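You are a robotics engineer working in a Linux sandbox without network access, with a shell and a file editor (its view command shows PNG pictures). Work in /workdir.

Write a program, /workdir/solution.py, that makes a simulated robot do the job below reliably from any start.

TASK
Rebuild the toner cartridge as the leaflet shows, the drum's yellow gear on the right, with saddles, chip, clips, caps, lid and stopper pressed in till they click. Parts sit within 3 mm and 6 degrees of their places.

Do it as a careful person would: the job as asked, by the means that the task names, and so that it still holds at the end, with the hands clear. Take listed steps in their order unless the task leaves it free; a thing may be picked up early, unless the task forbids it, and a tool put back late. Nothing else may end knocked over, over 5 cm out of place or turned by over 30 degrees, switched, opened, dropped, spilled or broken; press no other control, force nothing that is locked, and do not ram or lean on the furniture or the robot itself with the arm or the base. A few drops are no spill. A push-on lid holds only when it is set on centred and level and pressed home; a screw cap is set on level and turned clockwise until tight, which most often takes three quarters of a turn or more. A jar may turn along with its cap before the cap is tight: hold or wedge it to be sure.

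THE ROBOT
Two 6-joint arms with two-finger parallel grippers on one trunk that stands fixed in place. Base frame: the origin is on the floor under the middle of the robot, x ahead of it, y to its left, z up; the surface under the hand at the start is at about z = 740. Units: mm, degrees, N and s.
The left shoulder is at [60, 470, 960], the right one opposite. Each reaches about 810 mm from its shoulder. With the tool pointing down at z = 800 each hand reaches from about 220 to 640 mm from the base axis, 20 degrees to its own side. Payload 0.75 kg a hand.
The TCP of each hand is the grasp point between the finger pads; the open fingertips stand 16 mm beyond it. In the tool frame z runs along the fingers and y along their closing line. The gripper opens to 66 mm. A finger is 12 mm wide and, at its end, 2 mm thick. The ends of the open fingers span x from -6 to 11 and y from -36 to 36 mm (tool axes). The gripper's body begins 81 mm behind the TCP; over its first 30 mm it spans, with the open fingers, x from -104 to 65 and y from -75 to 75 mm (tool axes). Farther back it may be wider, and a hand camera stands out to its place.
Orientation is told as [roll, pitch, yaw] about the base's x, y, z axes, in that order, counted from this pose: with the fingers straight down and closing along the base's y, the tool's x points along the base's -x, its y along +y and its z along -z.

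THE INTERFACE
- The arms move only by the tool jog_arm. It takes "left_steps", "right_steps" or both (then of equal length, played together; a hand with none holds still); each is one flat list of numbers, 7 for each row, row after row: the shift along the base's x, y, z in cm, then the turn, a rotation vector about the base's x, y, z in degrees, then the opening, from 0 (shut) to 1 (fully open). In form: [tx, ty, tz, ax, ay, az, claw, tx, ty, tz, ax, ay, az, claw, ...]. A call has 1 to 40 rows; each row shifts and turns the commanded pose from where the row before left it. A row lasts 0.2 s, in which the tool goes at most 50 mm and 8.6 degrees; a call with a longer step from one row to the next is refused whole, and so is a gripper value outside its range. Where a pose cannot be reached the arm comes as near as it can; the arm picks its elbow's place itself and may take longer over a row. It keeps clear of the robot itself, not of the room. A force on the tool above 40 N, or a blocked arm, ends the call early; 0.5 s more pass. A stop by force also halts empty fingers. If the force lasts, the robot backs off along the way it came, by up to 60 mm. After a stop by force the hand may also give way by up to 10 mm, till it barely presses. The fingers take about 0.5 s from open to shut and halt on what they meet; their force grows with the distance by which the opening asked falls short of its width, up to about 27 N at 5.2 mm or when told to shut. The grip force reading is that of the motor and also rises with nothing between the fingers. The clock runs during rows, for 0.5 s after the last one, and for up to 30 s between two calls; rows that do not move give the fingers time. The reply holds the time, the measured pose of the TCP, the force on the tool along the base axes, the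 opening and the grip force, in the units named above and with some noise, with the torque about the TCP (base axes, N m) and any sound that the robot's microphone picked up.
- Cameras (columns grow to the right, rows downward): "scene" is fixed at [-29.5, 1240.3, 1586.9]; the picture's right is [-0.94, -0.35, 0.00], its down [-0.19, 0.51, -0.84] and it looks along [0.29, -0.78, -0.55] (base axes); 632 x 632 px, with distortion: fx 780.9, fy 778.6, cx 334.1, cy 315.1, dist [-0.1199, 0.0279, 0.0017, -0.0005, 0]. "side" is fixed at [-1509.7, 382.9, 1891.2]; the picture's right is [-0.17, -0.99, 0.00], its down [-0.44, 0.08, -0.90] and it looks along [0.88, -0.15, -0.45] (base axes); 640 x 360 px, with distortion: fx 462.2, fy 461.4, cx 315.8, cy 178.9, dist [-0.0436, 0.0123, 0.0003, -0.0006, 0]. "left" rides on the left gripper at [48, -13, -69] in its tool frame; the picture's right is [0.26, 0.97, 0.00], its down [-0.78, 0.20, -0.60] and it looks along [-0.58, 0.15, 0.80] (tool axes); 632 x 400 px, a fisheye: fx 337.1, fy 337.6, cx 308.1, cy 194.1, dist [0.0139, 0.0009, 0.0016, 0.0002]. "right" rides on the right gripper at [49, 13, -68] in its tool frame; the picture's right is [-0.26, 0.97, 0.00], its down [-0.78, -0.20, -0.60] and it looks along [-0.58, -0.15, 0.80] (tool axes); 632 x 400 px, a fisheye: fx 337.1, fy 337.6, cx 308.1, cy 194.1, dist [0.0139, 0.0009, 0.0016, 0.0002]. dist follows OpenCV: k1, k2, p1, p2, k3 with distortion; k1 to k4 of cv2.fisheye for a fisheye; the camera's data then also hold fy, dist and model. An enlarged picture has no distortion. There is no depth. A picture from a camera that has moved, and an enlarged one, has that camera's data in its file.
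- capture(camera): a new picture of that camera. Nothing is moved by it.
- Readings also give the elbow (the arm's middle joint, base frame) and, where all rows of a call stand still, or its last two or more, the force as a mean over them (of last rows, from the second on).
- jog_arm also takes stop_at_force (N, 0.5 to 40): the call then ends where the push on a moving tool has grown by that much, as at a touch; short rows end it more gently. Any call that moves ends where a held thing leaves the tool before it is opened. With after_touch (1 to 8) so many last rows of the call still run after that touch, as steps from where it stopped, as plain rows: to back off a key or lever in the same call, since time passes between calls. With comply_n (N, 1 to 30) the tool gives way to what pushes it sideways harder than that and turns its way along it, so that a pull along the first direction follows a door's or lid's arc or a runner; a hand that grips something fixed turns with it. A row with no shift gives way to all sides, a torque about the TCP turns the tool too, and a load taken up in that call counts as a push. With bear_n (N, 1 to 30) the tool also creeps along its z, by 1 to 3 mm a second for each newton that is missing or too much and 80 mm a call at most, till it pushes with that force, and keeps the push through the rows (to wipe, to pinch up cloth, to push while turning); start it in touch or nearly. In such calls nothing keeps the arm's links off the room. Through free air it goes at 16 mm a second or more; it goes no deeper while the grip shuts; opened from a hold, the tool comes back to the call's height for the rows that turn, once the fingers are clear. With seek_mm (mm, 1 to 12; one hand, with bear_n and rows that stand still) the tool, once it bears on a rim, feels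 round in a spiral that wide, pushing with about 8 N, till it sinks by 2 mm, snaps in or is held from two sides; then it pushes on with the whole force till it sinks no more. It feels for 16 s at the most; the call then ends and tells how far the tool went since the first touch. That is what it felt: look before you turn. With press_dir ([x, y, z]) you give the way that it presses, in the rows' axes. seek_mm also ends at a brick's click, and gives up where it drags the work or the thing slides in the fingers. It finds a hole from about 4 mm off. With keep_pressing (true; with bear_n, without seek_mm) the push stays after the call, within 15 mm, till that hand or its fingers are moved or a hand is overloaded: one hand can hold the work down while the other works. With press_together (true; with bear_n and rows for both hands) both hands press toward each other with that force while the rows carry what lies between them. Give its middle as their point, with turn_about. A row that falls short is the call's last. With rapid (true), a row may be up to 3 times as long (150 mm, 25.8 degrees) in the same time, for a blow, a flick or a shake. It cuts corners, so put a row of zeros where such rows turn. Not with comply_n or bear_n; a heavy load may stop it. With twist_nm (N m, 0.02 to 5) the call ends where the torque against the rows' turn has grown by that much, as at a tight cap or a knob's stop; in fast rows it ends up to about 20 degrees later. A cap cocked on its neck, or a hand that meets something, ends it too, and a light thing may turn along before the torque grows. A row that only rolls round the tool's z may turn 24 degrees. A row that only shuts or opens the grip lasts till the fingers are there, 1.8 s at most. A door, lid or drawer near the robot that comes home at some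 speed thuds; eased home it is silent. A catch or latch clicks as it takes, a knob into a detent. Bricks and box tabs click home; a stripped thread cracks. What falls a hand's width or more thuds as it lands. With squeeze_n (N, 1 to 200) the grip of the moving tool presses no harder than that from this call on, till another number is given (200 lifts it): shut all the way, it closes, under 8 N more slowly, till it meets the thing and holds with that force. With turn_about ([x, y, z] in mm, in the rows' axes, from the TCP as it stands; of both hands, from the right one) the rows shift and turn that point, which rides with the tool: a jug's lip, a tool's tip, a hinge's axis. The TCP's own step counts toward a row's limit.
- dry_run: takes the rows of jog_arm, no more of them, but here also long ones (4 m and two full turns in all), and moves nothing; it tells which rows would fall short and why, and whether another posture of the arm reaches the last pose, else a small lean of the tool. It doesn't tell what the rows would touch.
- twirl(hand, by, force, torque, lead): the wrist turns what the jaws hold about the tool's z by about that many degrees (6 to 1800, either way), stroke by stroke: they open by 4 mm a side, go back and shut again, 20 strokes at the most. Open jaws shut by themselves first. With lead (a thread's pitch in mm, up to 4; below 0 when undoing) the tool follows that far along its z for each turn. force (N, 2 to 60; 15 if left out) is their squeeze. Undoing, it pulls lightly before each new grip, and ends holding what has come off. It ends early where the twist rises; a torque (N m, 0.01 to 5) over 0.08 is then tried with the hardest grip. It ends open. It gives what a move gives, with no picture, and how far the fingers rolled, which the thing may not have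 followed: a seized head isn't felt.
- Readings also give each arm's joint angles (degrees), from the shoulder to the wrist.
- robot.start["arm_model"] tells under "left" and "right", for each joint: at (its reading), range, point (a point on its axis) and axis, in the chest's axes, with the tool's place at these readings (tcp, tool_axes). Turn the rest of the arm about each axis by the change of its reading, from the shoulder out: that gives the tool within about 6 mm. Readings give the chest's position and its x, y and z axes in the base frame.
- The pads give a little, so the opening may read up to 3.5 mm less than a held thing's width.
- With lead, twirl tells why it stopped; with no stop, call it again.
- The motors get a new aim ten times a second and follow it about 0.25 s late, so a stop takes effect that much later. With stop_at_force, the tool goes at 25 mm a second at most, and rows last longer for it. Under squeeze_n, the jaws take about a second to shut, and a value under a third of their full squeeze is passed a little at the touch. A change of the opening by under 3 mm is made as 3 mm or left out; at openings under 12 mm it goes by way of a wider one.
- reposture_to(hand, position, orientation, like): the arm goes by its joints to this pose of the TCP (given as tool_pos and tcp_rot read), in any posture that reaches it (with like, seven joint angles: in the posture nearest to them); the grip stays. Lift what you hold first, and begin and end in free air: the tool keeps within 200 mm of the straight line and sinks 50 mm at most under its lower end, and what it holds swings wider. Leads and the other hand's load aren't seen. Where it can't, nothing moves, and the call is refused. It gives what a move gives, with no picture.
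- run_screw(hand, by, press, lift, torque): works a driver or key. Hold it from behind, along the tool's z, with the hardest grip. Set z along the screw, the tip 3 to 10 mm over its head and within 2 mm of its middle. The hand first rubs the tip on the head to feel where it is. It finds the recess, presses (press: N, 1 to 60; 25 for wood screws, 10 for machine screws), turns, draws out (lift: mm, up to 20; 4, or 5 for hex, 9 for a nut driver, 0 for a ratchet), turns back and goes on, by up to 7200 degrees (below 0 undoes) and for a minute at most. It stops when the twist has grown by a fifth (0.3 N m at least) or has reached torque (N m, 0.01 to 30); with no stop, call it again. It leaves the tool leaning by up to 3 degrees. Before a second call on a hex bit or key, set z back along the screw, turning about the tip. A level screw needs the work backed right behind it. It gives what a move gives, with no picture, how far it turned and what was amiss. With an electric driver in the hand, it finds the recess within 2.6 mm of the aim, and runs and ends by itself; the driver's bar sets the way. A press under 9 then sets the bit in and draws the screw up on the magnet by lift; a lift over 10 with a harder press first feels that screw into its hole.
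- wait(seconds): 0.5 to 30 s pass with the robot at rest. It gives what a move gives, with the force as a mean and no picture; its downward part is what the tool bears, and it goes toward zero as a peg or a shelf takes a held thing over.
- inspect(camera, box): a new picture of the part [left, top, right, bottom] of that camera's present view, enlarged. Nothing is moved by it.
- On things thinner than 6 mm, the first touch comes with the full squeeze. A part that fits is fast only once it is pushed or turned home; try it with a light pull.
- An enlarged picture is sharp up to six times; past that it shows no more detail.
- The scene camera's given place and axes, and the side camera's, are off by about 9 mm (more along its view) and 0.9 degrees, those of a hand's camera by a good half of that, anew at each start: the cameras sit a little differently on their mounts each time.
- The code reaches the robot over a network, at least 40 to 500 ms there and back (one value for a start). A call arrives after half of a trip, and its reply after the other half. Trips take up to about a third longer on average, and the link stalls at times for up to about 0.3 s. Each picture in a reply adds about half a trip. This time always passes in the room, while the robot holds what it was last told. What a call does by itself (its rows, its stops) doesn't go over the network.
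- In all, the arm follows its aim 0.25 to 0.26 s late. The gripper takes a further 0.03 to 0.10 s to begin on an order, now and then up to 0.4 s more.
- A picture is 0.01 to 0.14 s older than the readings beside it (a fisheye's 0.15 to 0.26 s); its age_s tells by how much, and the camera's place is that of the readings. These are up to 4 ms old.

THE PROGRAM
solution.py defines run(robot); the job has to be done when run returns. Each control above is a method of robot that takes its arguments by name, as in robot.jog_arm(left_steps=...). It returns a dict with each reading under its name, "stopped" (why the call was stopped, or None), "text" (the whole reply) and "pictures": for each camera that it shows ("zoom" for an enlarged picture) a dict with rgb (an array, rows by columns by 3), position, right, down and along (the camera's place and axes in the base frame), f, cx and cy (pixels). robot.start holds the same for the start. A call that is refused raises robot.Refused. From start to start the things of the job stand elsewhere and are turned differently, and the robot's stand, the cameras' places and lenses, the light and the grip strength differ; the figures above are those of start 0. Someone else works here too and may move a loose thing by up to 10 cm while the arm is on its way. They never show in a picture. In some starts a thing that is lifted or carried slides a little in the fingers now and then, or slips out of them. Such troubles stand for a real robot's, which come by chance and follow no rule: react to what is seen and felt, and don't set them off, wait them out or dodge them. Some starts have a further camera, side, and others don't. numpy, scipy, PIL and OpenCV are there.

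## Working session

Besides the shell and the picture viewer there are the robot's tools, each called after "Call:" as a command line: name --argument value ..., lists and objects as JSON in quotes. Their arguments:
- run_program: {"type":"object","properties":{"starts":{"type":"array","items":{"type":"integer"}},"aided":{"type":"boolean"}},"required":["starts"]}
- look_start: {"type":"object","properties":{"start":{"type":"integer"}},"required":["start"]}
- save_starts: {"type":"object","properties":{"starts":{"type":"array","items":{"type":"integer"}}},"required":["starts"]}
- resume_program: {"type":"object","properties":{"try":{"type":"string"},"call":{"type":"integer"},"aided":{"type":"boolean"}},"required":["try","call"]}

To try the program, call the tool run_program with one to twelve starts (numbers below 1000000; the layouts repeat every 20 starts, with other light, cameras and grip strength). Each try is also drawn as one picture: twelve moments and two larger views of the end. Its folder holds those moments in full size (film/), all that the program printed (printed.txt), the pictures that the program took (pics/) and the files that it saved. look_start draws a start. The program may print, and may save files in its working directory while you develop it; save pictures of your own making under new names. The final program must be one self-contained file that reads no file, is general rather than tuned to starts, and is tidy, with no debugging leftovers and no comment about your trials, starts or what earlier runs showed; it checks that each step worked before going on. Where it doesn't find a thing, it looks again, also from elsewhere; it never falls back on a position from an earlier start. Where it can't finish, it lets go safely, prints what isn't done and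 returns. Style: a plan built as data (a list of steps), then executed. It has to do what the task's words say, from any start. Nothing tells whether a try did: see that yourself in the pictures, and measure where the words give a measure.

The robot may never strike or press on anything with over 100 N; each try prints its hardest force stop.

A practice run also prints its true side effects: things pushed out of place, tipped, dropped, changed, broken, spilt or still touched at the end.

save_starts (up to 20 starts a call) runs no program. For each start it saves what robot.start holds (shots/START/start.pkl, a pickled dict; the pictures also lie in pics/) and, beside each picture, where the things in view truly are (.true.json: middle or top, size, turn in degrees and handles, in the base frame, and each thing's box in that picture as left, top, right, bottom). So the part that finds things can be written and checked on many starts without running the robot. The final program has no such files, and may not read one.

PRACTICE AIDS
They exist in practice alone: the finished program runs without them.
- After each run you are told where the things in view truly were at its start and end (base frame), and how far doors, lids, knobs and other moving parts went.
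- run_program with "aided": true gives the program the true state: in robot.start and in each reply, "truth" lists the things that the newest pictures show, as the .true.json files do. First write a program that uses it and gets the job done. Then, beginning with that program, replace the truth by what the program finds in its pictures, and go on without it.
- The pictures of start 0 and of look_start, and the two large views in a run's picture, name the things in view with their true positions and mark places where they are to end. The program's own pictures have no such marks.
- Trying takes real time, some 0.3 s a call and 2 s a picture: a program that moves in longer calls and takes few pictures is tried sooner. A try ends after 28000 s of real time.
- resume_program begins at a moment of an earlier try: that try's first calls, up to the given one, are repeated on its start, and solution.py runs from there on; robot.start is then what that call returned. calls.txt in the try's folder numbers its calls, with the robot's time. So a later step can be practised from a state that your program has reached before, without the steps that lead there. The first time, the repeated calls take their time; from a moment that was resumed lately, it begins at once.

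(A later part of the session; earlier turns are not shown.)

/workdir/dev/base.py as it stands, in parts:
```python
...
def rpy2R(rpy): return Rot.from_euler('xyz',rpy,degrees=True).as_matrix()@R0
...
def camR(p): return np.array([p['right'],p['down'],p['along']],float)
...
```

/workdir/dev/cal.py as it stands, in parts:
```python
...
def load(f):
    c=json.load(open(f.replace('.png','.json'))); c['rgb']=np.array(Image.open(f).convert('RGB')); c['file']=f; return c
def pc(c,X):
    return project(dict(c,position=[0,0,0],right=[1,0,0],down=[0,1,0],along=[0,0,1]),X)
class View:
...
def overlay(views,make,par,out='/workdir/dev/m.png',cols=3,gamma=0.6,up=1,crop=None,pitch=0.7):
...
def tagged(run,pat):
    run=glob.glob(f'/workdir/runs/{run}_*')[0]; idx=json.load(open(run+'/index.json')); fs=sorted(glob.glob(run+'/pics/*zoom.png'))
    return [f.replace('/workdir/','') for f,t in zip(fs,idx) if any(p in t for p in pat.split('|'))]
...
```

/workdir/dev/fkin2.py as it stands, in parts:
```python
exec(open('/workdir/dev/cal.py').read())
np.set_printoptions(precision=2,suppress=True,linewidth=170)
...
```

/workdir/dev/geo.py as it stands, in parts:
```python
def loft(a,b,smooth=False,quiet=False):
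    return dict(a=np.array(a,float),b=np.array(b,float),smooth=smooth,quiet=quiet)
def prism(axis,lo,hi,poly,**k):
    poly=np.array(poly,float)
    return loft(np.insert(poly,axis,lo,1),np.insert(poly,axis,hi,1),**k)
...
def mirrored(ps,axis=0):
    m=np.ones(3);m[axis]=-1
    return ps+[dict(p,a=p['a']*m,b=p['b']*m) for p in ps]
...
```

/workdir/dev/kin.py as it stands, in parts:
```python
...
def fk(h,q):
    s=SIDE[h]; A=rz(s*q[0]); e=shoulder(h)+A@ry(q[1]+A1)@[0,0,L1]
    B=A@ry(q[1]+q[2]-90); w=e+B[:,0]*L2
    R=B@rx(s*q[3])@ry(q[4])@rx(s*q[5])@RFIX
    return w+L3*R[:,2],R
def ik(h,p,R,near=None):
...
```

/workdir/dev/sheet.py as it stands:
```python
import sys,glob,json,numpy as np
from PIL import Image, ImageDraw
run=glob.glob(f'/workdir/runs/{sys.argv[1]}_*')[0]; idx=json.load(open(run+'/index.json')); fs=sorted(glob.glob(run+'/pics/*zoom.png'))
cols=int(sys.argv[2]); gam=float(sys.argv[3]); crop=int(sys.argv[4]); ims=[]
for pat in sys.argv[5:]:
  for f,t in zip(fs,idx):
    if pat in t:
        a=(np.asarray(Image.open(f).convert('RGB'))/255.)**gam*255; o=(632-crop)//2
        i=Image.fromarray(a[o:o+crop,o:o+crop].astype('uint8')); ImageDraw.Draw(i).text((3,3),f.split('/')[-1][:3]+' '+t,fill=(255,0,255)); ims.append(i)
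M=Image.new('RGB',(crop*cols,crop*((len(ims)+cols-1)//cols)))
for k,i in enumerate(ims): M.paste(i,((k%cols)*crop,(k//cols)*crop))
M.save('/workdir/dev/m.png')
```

View /workdir/dev/m.png

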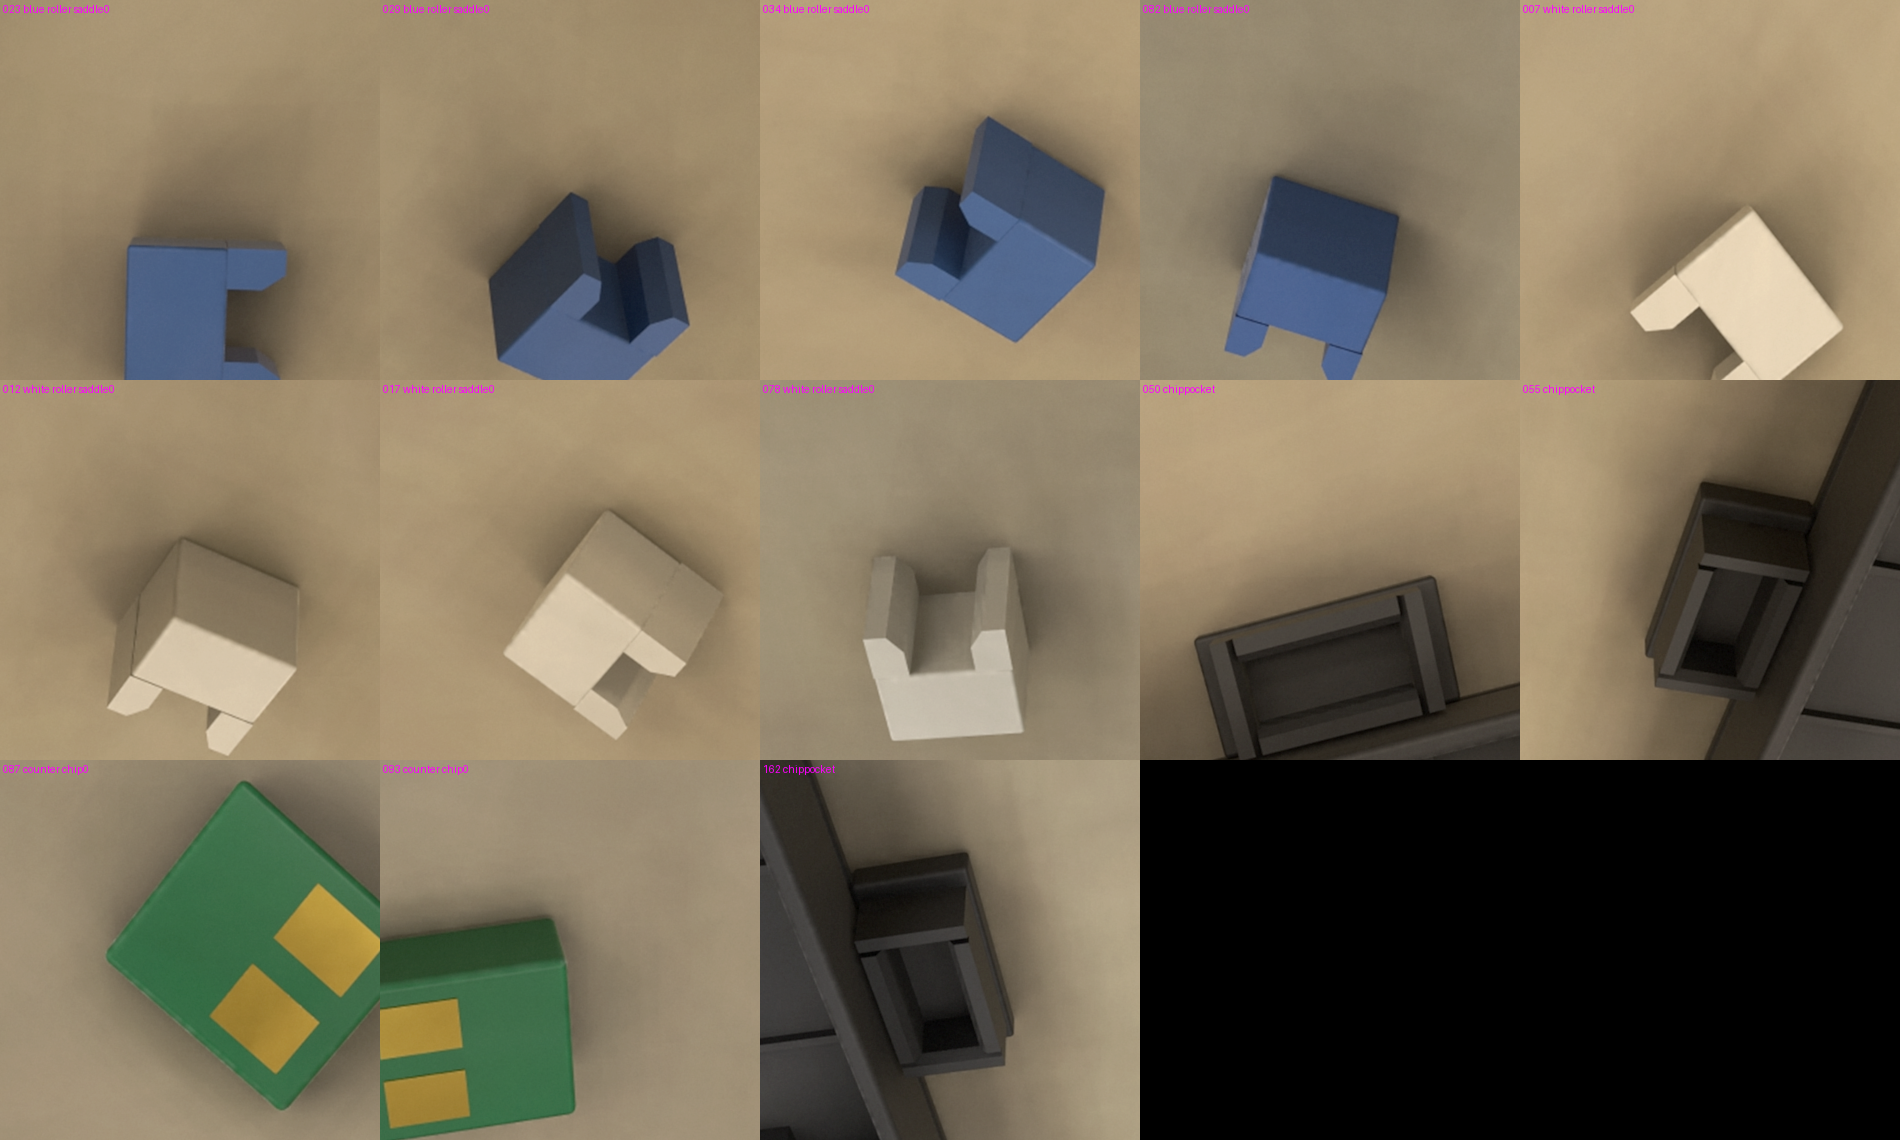

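```bash
cd /workdir; python3 dev/sheet.py 008 5 0.8 632 bearing clip stopper;  python3 -c "
from PIL import Image
i=Image.open('/workdir/dev/m.png'); i.resize((1900,i.height*1900//i.width),Image.LANCZOS).save('/workdir/dev/m.png')"; python3 -c "
import json
for t in json.load(open('/workdir/shots/16/pics/000_scene.true.json')): print(t)" | cut -c1-260
```

```text
time_s
things
```

View /workdir/dev/m.png

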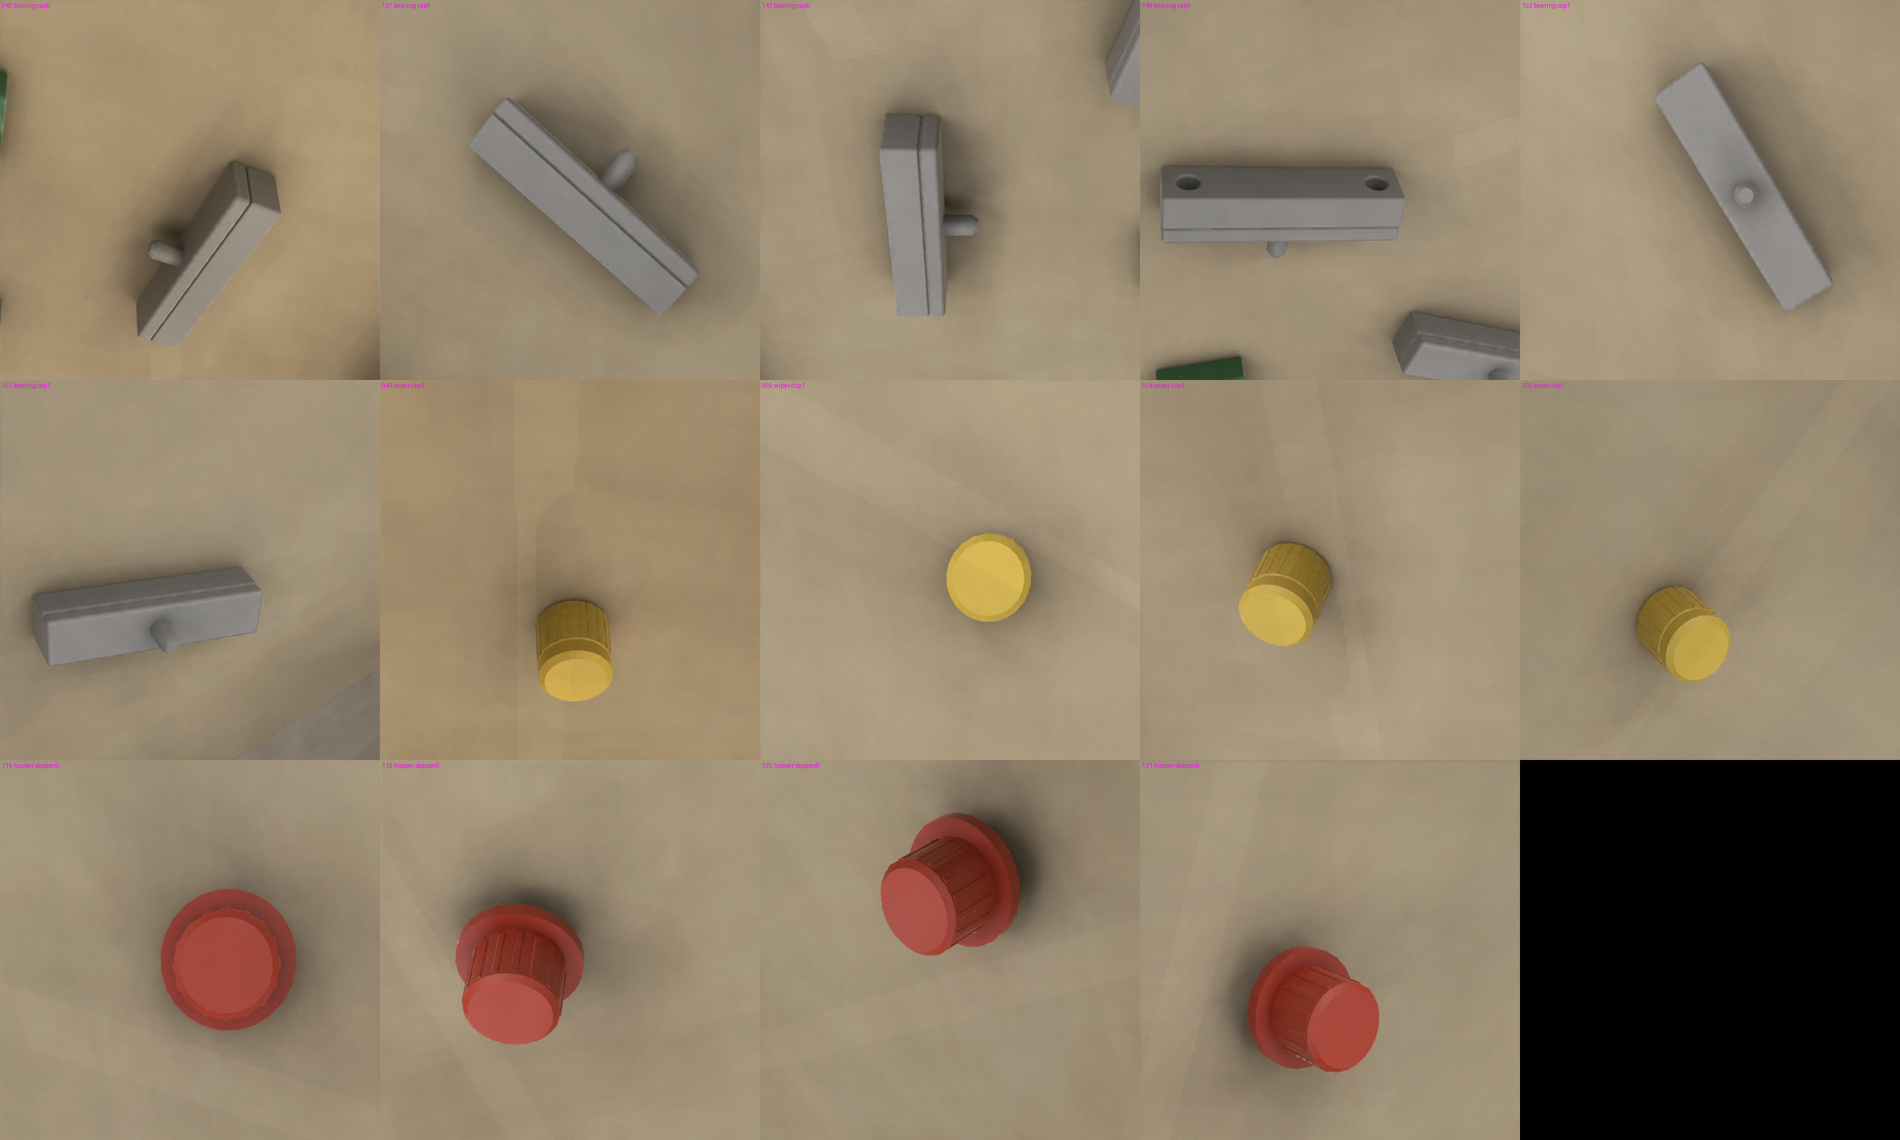

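```bash
cd /workdir; python3 -c "
import json
print(list(enumerate(json.load(open('/workdir/runs/009_start16/index.json')))))"; python3 dev/sheet.py 009 4 0.75 632 charge toner developer imaging;  python3 -c "
from PIL import Image
i=Image.open('/workdir/dev/m.png'); i.resize((1900,i.height*1900//i.width),Image.LANCZOS).save('/workdir/dev/m1.png')"; python3 dev/sheet.py 010 4 0.5 632 far;  python3 -c "
from PIL import Image
i=Image.open('/workdir/dev/m.png'); i.resize((1900,i.height*1900//i.width),Image.LANCZOS).save('/workdir/dev/m.png')"
```

```text
[(0, 'charge roller all'), (1, 'charge roller end'), (2, 'charge roller end'), (3, 'toner auger all'), (4, 'toner auger end'), (5, 'toner auger end'), (6, 'developer roller all'), (7, 'developer roller end'), (8, 'developer roller end'), (9, 'imaging drum all'), (10, 'imaging drum end'), (11, 'imaging drum end'), (12, 'drum cover end'), (13, 'hopper lid end'), (14, 'drum wiper all'), (15, 'drum wiper end'), (16, 'drum wiper end'), (17, 'drum wiper end'), (18, 'drum wiper side'), (19, 'drum cover all'), (20, 'drum cover end'), (21, 'drum cover end'), (22, 'drum cover end'), (23, 'drum cover side'), (24, 'hopper lid all'), (25, 'hopper lid end'), (26, 'hopper lid end'), (27, 'hopper lid end'), (28, 'hopper lid side')]
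```

View /workdir/dev/m1.png

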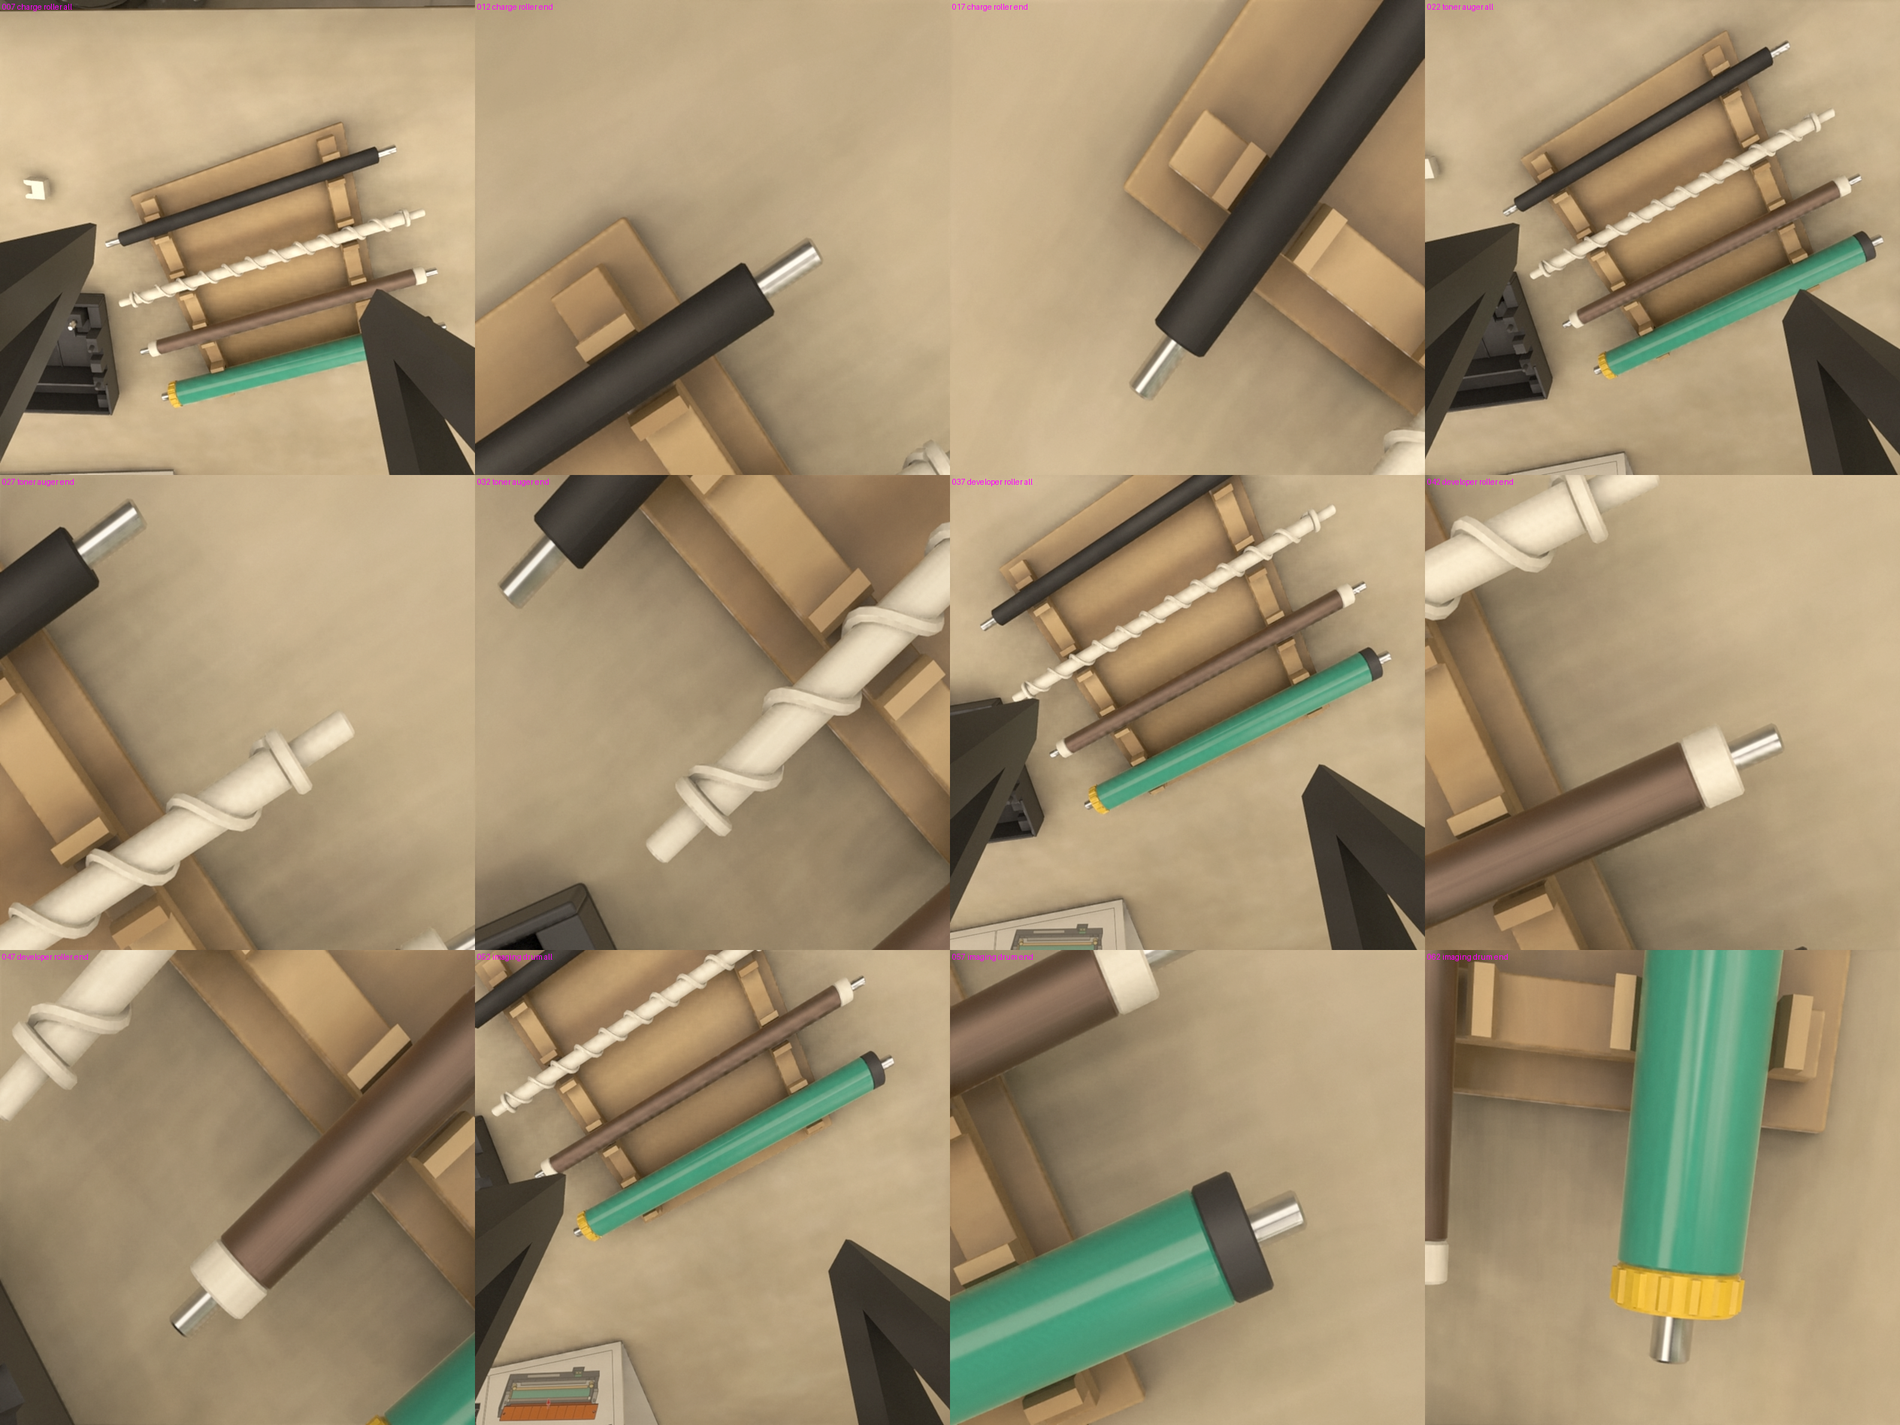

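View /workdir/dev/m.png

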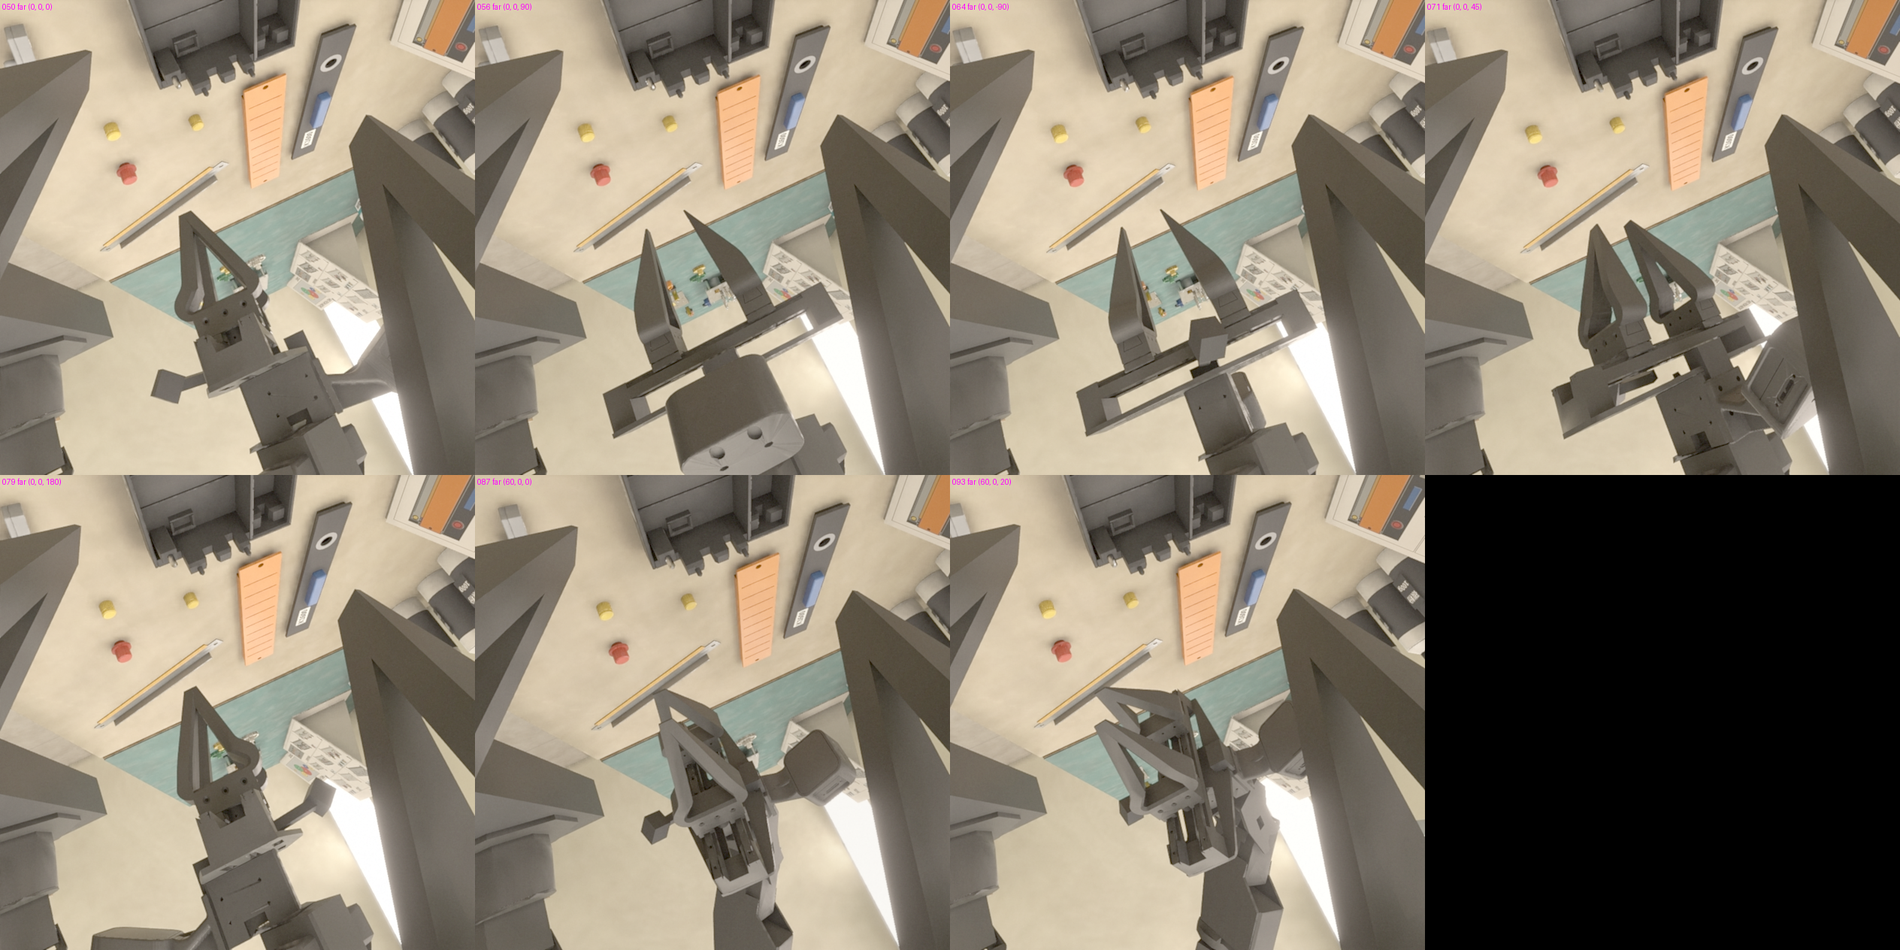

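```bash
cd /workdir; export OMP_NUM_THREADS=1 OPENBLAS_NUM_THREADS=1; cat > dev/true16.py <<'EOF'
exec(open('/workdir/dev/cal.py').read())
np.set_printoptions(precision=2,suppress=True,linewidth=170)
def rv(x): return Rot.from_rotvec(x,degrees=True).as_matrix()
MOUNT=pickle.load(open('/workdir/dev/mount.pkl','rb'))
CAL={'left':([-0.59,0.05,0.01,1.27,0.38,-1.4],[8.09,-3.74,-3.03],[-0.25,-0.13,0.08],[0.3,-1.16,0.92]),'right':([0.67,1.05,-1.06,-3.,1.24,-3.14],[1.35,2.57,-9.86],[-0.31,0.2,-0.11],[-0.64,-0.78,1.])}
def truetool(h,p,R): return fk(h,ik(h,p,R)+CAL[h][0])
def truecam(f,h=None):
    c=json.load(open(f.replace('.png','.json')))
    if h is None:
        g=[x for x in sorted(glob.glob(f.rsplit('/',1)[0]+'/*.png')) if x<=f and 'zoom' not in x][-1]; h=g.split('_')[-1][:-4]
    R=camR(c).T@MOUNT[h][1]; R=Rot.from_matrix(R).as_matrix(); p=np.array(c['position'])-CAL[h][3]-R@MOUNT[h][0]
    p,R=truetool(h,p,R)
    return MOUNT[h][1]@rv(CAL[h][2]).T@R.T,p+R@(MOUNT[h][0]+CAL[h][1])
def trueview(f,Ro,to,h=None):
    A,c=truecam(f,h); return View(f,A@Ro,Ro.T@(c-to))
EOF
python3 - <<'EOF'
exec(open('/workdir/dev/fkin4.py').read().split("def rv")[0]); pickle.dump(MOUNT,open('/workdir/dev/mount.pkl','wb')); print(MOUNT)
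for h in MOUNT: print(Rot.from_matrix(MOUNT[h][1]).as_euler('zxz',degrees=True))
EOF
cat > dev/fhand.py <<'EOF'
exec(open('/workdir/dev/true16.py').read())
import re
def hand(p):
    y=p['gap']/2
    fing=[loft([(7.3,y,16),(-2.3,y,16),(-2.3,y+1.6,16),(7.3,y+1.6,16)],[(24,y+3.5,-28),(-17,y+3.5,-28),(-15,y+19,-28),(20,y+19,-28)]),
      loft([(24,y+3.5,-28),(-17,y+3.5,-28),(-15,y+19,-28),(20,y+19,-28)],[(24,y+4,-45),(-24,y+4,-45),(-24,y+22,-45),(24,y+22,-45)]),box(-18,24,y+2,y+20,-68,-45)]
    return mirrored(fing,1)+[box(-18,24,-74,74,-98,-66),box(42,65,3,25,-88,-66),prism(1,-22,22,[(-98.5,-95.7),(-60.5,-113.5),(-70,-134),(-108,-116.5)]),box(-22,28,-25,25,-165,-98)]
log=open('runs/010_start16/log.txt').read(); P=[eval(x) for x in re.findall(r'right_tool_pos: (.*)',log)]; Q=[eval(x) for x in re.findall(r'right_tcp_rot: (.*)',log)]; G=[eval(x) for x in re.findall(r'right_finger_gap: (.*)',log)]
views=[]
for f,p,q,g in zip(tagged('010','far'),P,Q,G):
    t,R=truetool('right',np.array(p),rpy2R(q)); v=trueview(f,R,t,'left'); v.extra={'gap':g}; views.append(v)
overlay([views[k] for k in(0,1,2,3,4,5)],hand,{},gamma=0.5,up=1,pitch=1.5)
EOF
python3 dev/fhand.py
```

```text
{'left': (array([ 47.8 , -12.67, -69.45]), array([[ 0.25,  0.97,  0.  ],
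       [-0.78,  0.2 , -0.6 ],
       [-0.58,  0.15,  0.8 ]])), 'right': (array([ 47.8 ,  12.67, -69.45]), array([[-0.26,  0.97,  0.  ],
       [-0.77, -0.21, -0.6 ],
       [-0.58, -0.15,  0.8 ]]))}
[-75.33  36.67   0.01]
[-105.01   36.67    0.04]
```

View /workdir/dev/m.png

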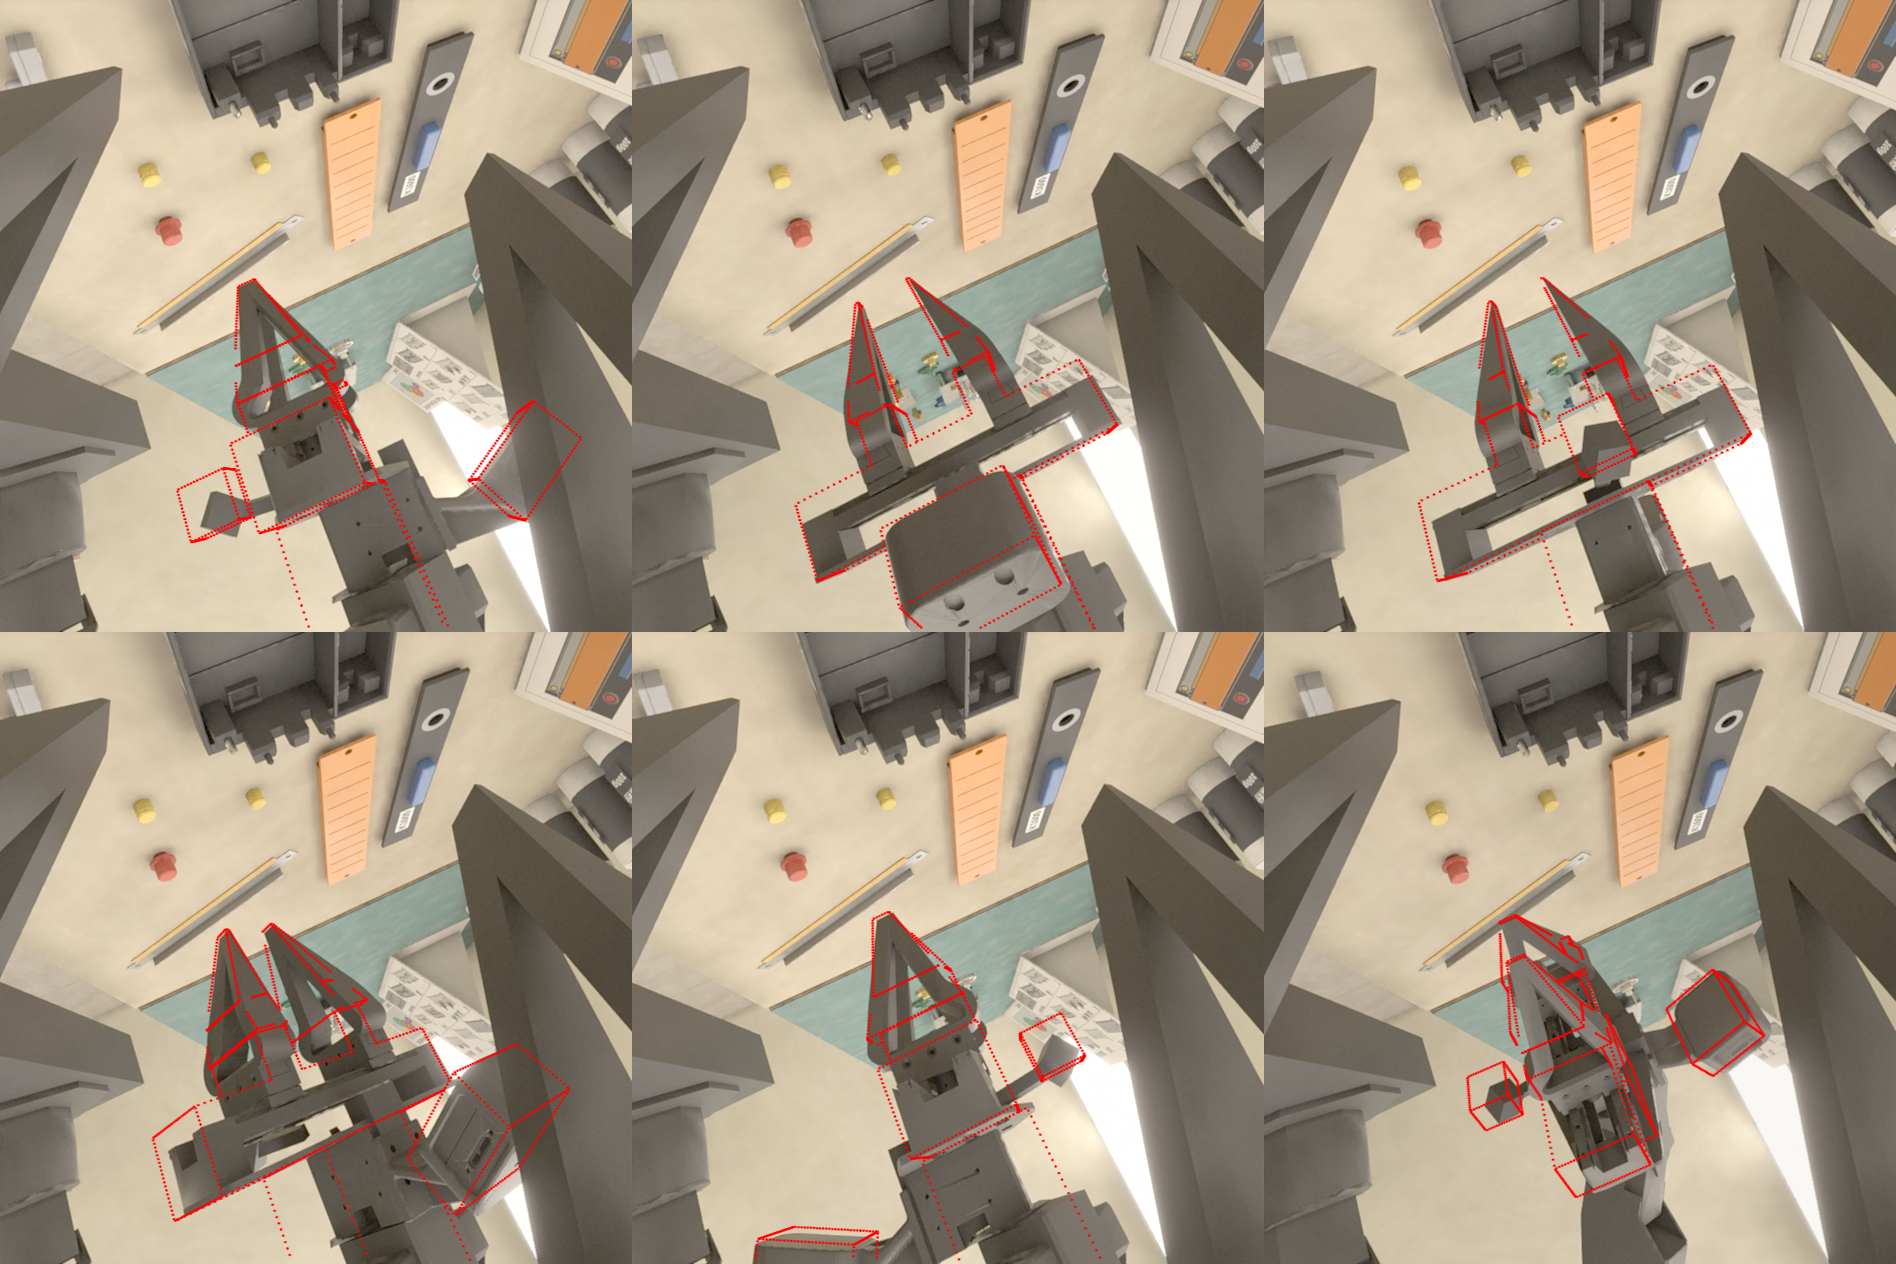

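```bash
cd /workdir
python3 - <<'EOF'
from PIL import Image
M=Image.new('RGB',(380*5,240*4))
for k in range(20): M.paste(Image.open(f'/workdir/shots/{k}/pics/000_right.png').resize((380,240),Image.LANCZOS),(k%5*380,k//5*240))
M.save('/workdir/dev/m.png')
import json
for k in range(20):
    T={}
    for c in('scene','left','right','side'):
        try:
            for t in json.load(open(f'/workdir/shots/{k}/pics/000_{c}.true.json'))['things']: T[t['name'],tuple(t['centre'])]=t
        except FileNotFoundError: pass
    print(k,' '.join(f"{n.split()[-1][:4] if 'roller' not in n.split()[-1] else n[:4]}({t['centre'][0]:.0f},{t['centre'][1]:.0f},{t['yaw']:.0f})" for (n,_),t in T.items() if any(w in n for w in('shell','cover','lid','drum'))), '| tilts',[ (n.split()[-1][:3],round(t.get('tilt',0)),int(t['centre'][2]-740)) for (n,_),t in T.items() if any(w in n for w in('chip',))])
print(t)
EOF
```

```text
0 shel(531,76,-92) drum(577,350,63) wipe(333,-227,117) cove(602,-261,91) lid(494,-241,-86) | tilts [('chi', 90, 4)]
1 shel(498,-10,-89) drum(541,313,-82) wipe(330,-389,-79) cove(593,-388,-127) lid(410,-310,-90) | tilts [('chi', 90, 4)]
2 shel(539,-137,-107) drum(635,256,-58) wipe(327,-387,87) cove(659,-421,28) lid(446,-470,-83) | tilts [('chi', 90, 4)]
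3 shel(531,5,-87) drum(608,344,-70) wipe(404,-422,106) cove(693,-427,119) lid(510,-310,-90) | tilts [('chi', 0, 11)]
4 shel(548,-11,-90) drum(591,311,-69) wipe(421,-317,-96) cove(704,-394,-138) lid(497,-297,84) | tilts [('chi', 90, 4)]
5 shel(464,-24,-84) drum(527,267,-86) wipe(334,-360,-90) cove(542,-319,-111) lid(390,-378,-93) | tilts [('chi', 90, 4)]
6 shel(520,-105,-86) drum(494,189,-119) wipe(340,-514,-58) cove(589,-422,85) lid(487,-394,-89) | tilts [('chi', 0, 11)]
7 shel(494,40,-90) drum(646,413,-76) wipe(629,-275,-101) cove(513,-287,-95) lid(417,-246,83) | tilts [('chi', 90, 4)]
8 shel(553,-36,-101) drum(595,281,-76) wipe(357,-391,-116) cove(650,-392,-32) lid(460,-360,-90) | tilts [('chi', 90, 4)]
9 shel(554,-23,-85) drum(577,281,-80) wipe(363,-390,101) cove(563,-356,-74) lid(450,-309,-90) | tilts [('chi', 90, 4)]
10 shel(511,46,73) drum(589,359,-109) wipe(272,136,-88) cove(663,-308,167) lid(465,-265,-91) | tilts [('chi', 90, 4)]
11 shel(543,38,-91) drum(608,417,-71) wipe(310,-354,84) cove(612,-276,-70) lid(486,-262,-88) | tilts [('chi', 90, 4)]
12 shel(520,-69,-80) drum(547,282,-99) wipe(380,-413,-79) cove(581,-451,-116) lid(458,-372,-90) | tilts [('chi', 90, 4)]
13 shel(501,-24,-91) drum(609,290,-85) wipe(380,-372,78) cove(618,-240,-88) lid(463,-343,-90) | tilts [('chi', 90, 4)]
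14 shel(559,19,-70) drum(643,353,-74) wipe(425,-326,-88) cove(629,-349,-97) lid(508,-358,76) | tilts [('chi', 0, 11)]
15 shel(532,32,-78) drum(554,351,-88) wipe(401,-197,88) cove(614,-369,91) lid(460,-260,-90) | tilts [('chi', 90, 4)]
16 shel(452,20,-91) drum(459,326,-71) wipe(341,-397,29) cove(503,-320,-90) lid(574,-284,87) | tilts [('chi', 90, 4)]
17 shel(498,72,-90) drum(581,382,-97) wipe(371,-252,-91) cove(636,-259,-98) lid(454,-240,79) | tilts [('chi', 0, 11)]
18 shel(578,-10,97) drum(585,409,92) wipe(421,-351,-106) cove(626,-325,-97) lid(505,-317,-89) | tilts [('chi', 90, 4)]
19 shel(530,81,-89) drum(521,386,-111) wipe(362,-248,-66) cove(601,-204,-96) lid(477,-247,84) | tilts [('chi', 90, 4)]
{'name': 'hopper stopper', 'centre': [351.0, -23.0, 750.0], 'size': [22.0, 22.0, 21.0], 'yaw': -8.0, 'tilt': 0, 'foot_top_z': [740.0, 761.0], 'box': [362, 70, 383, 90]}
```

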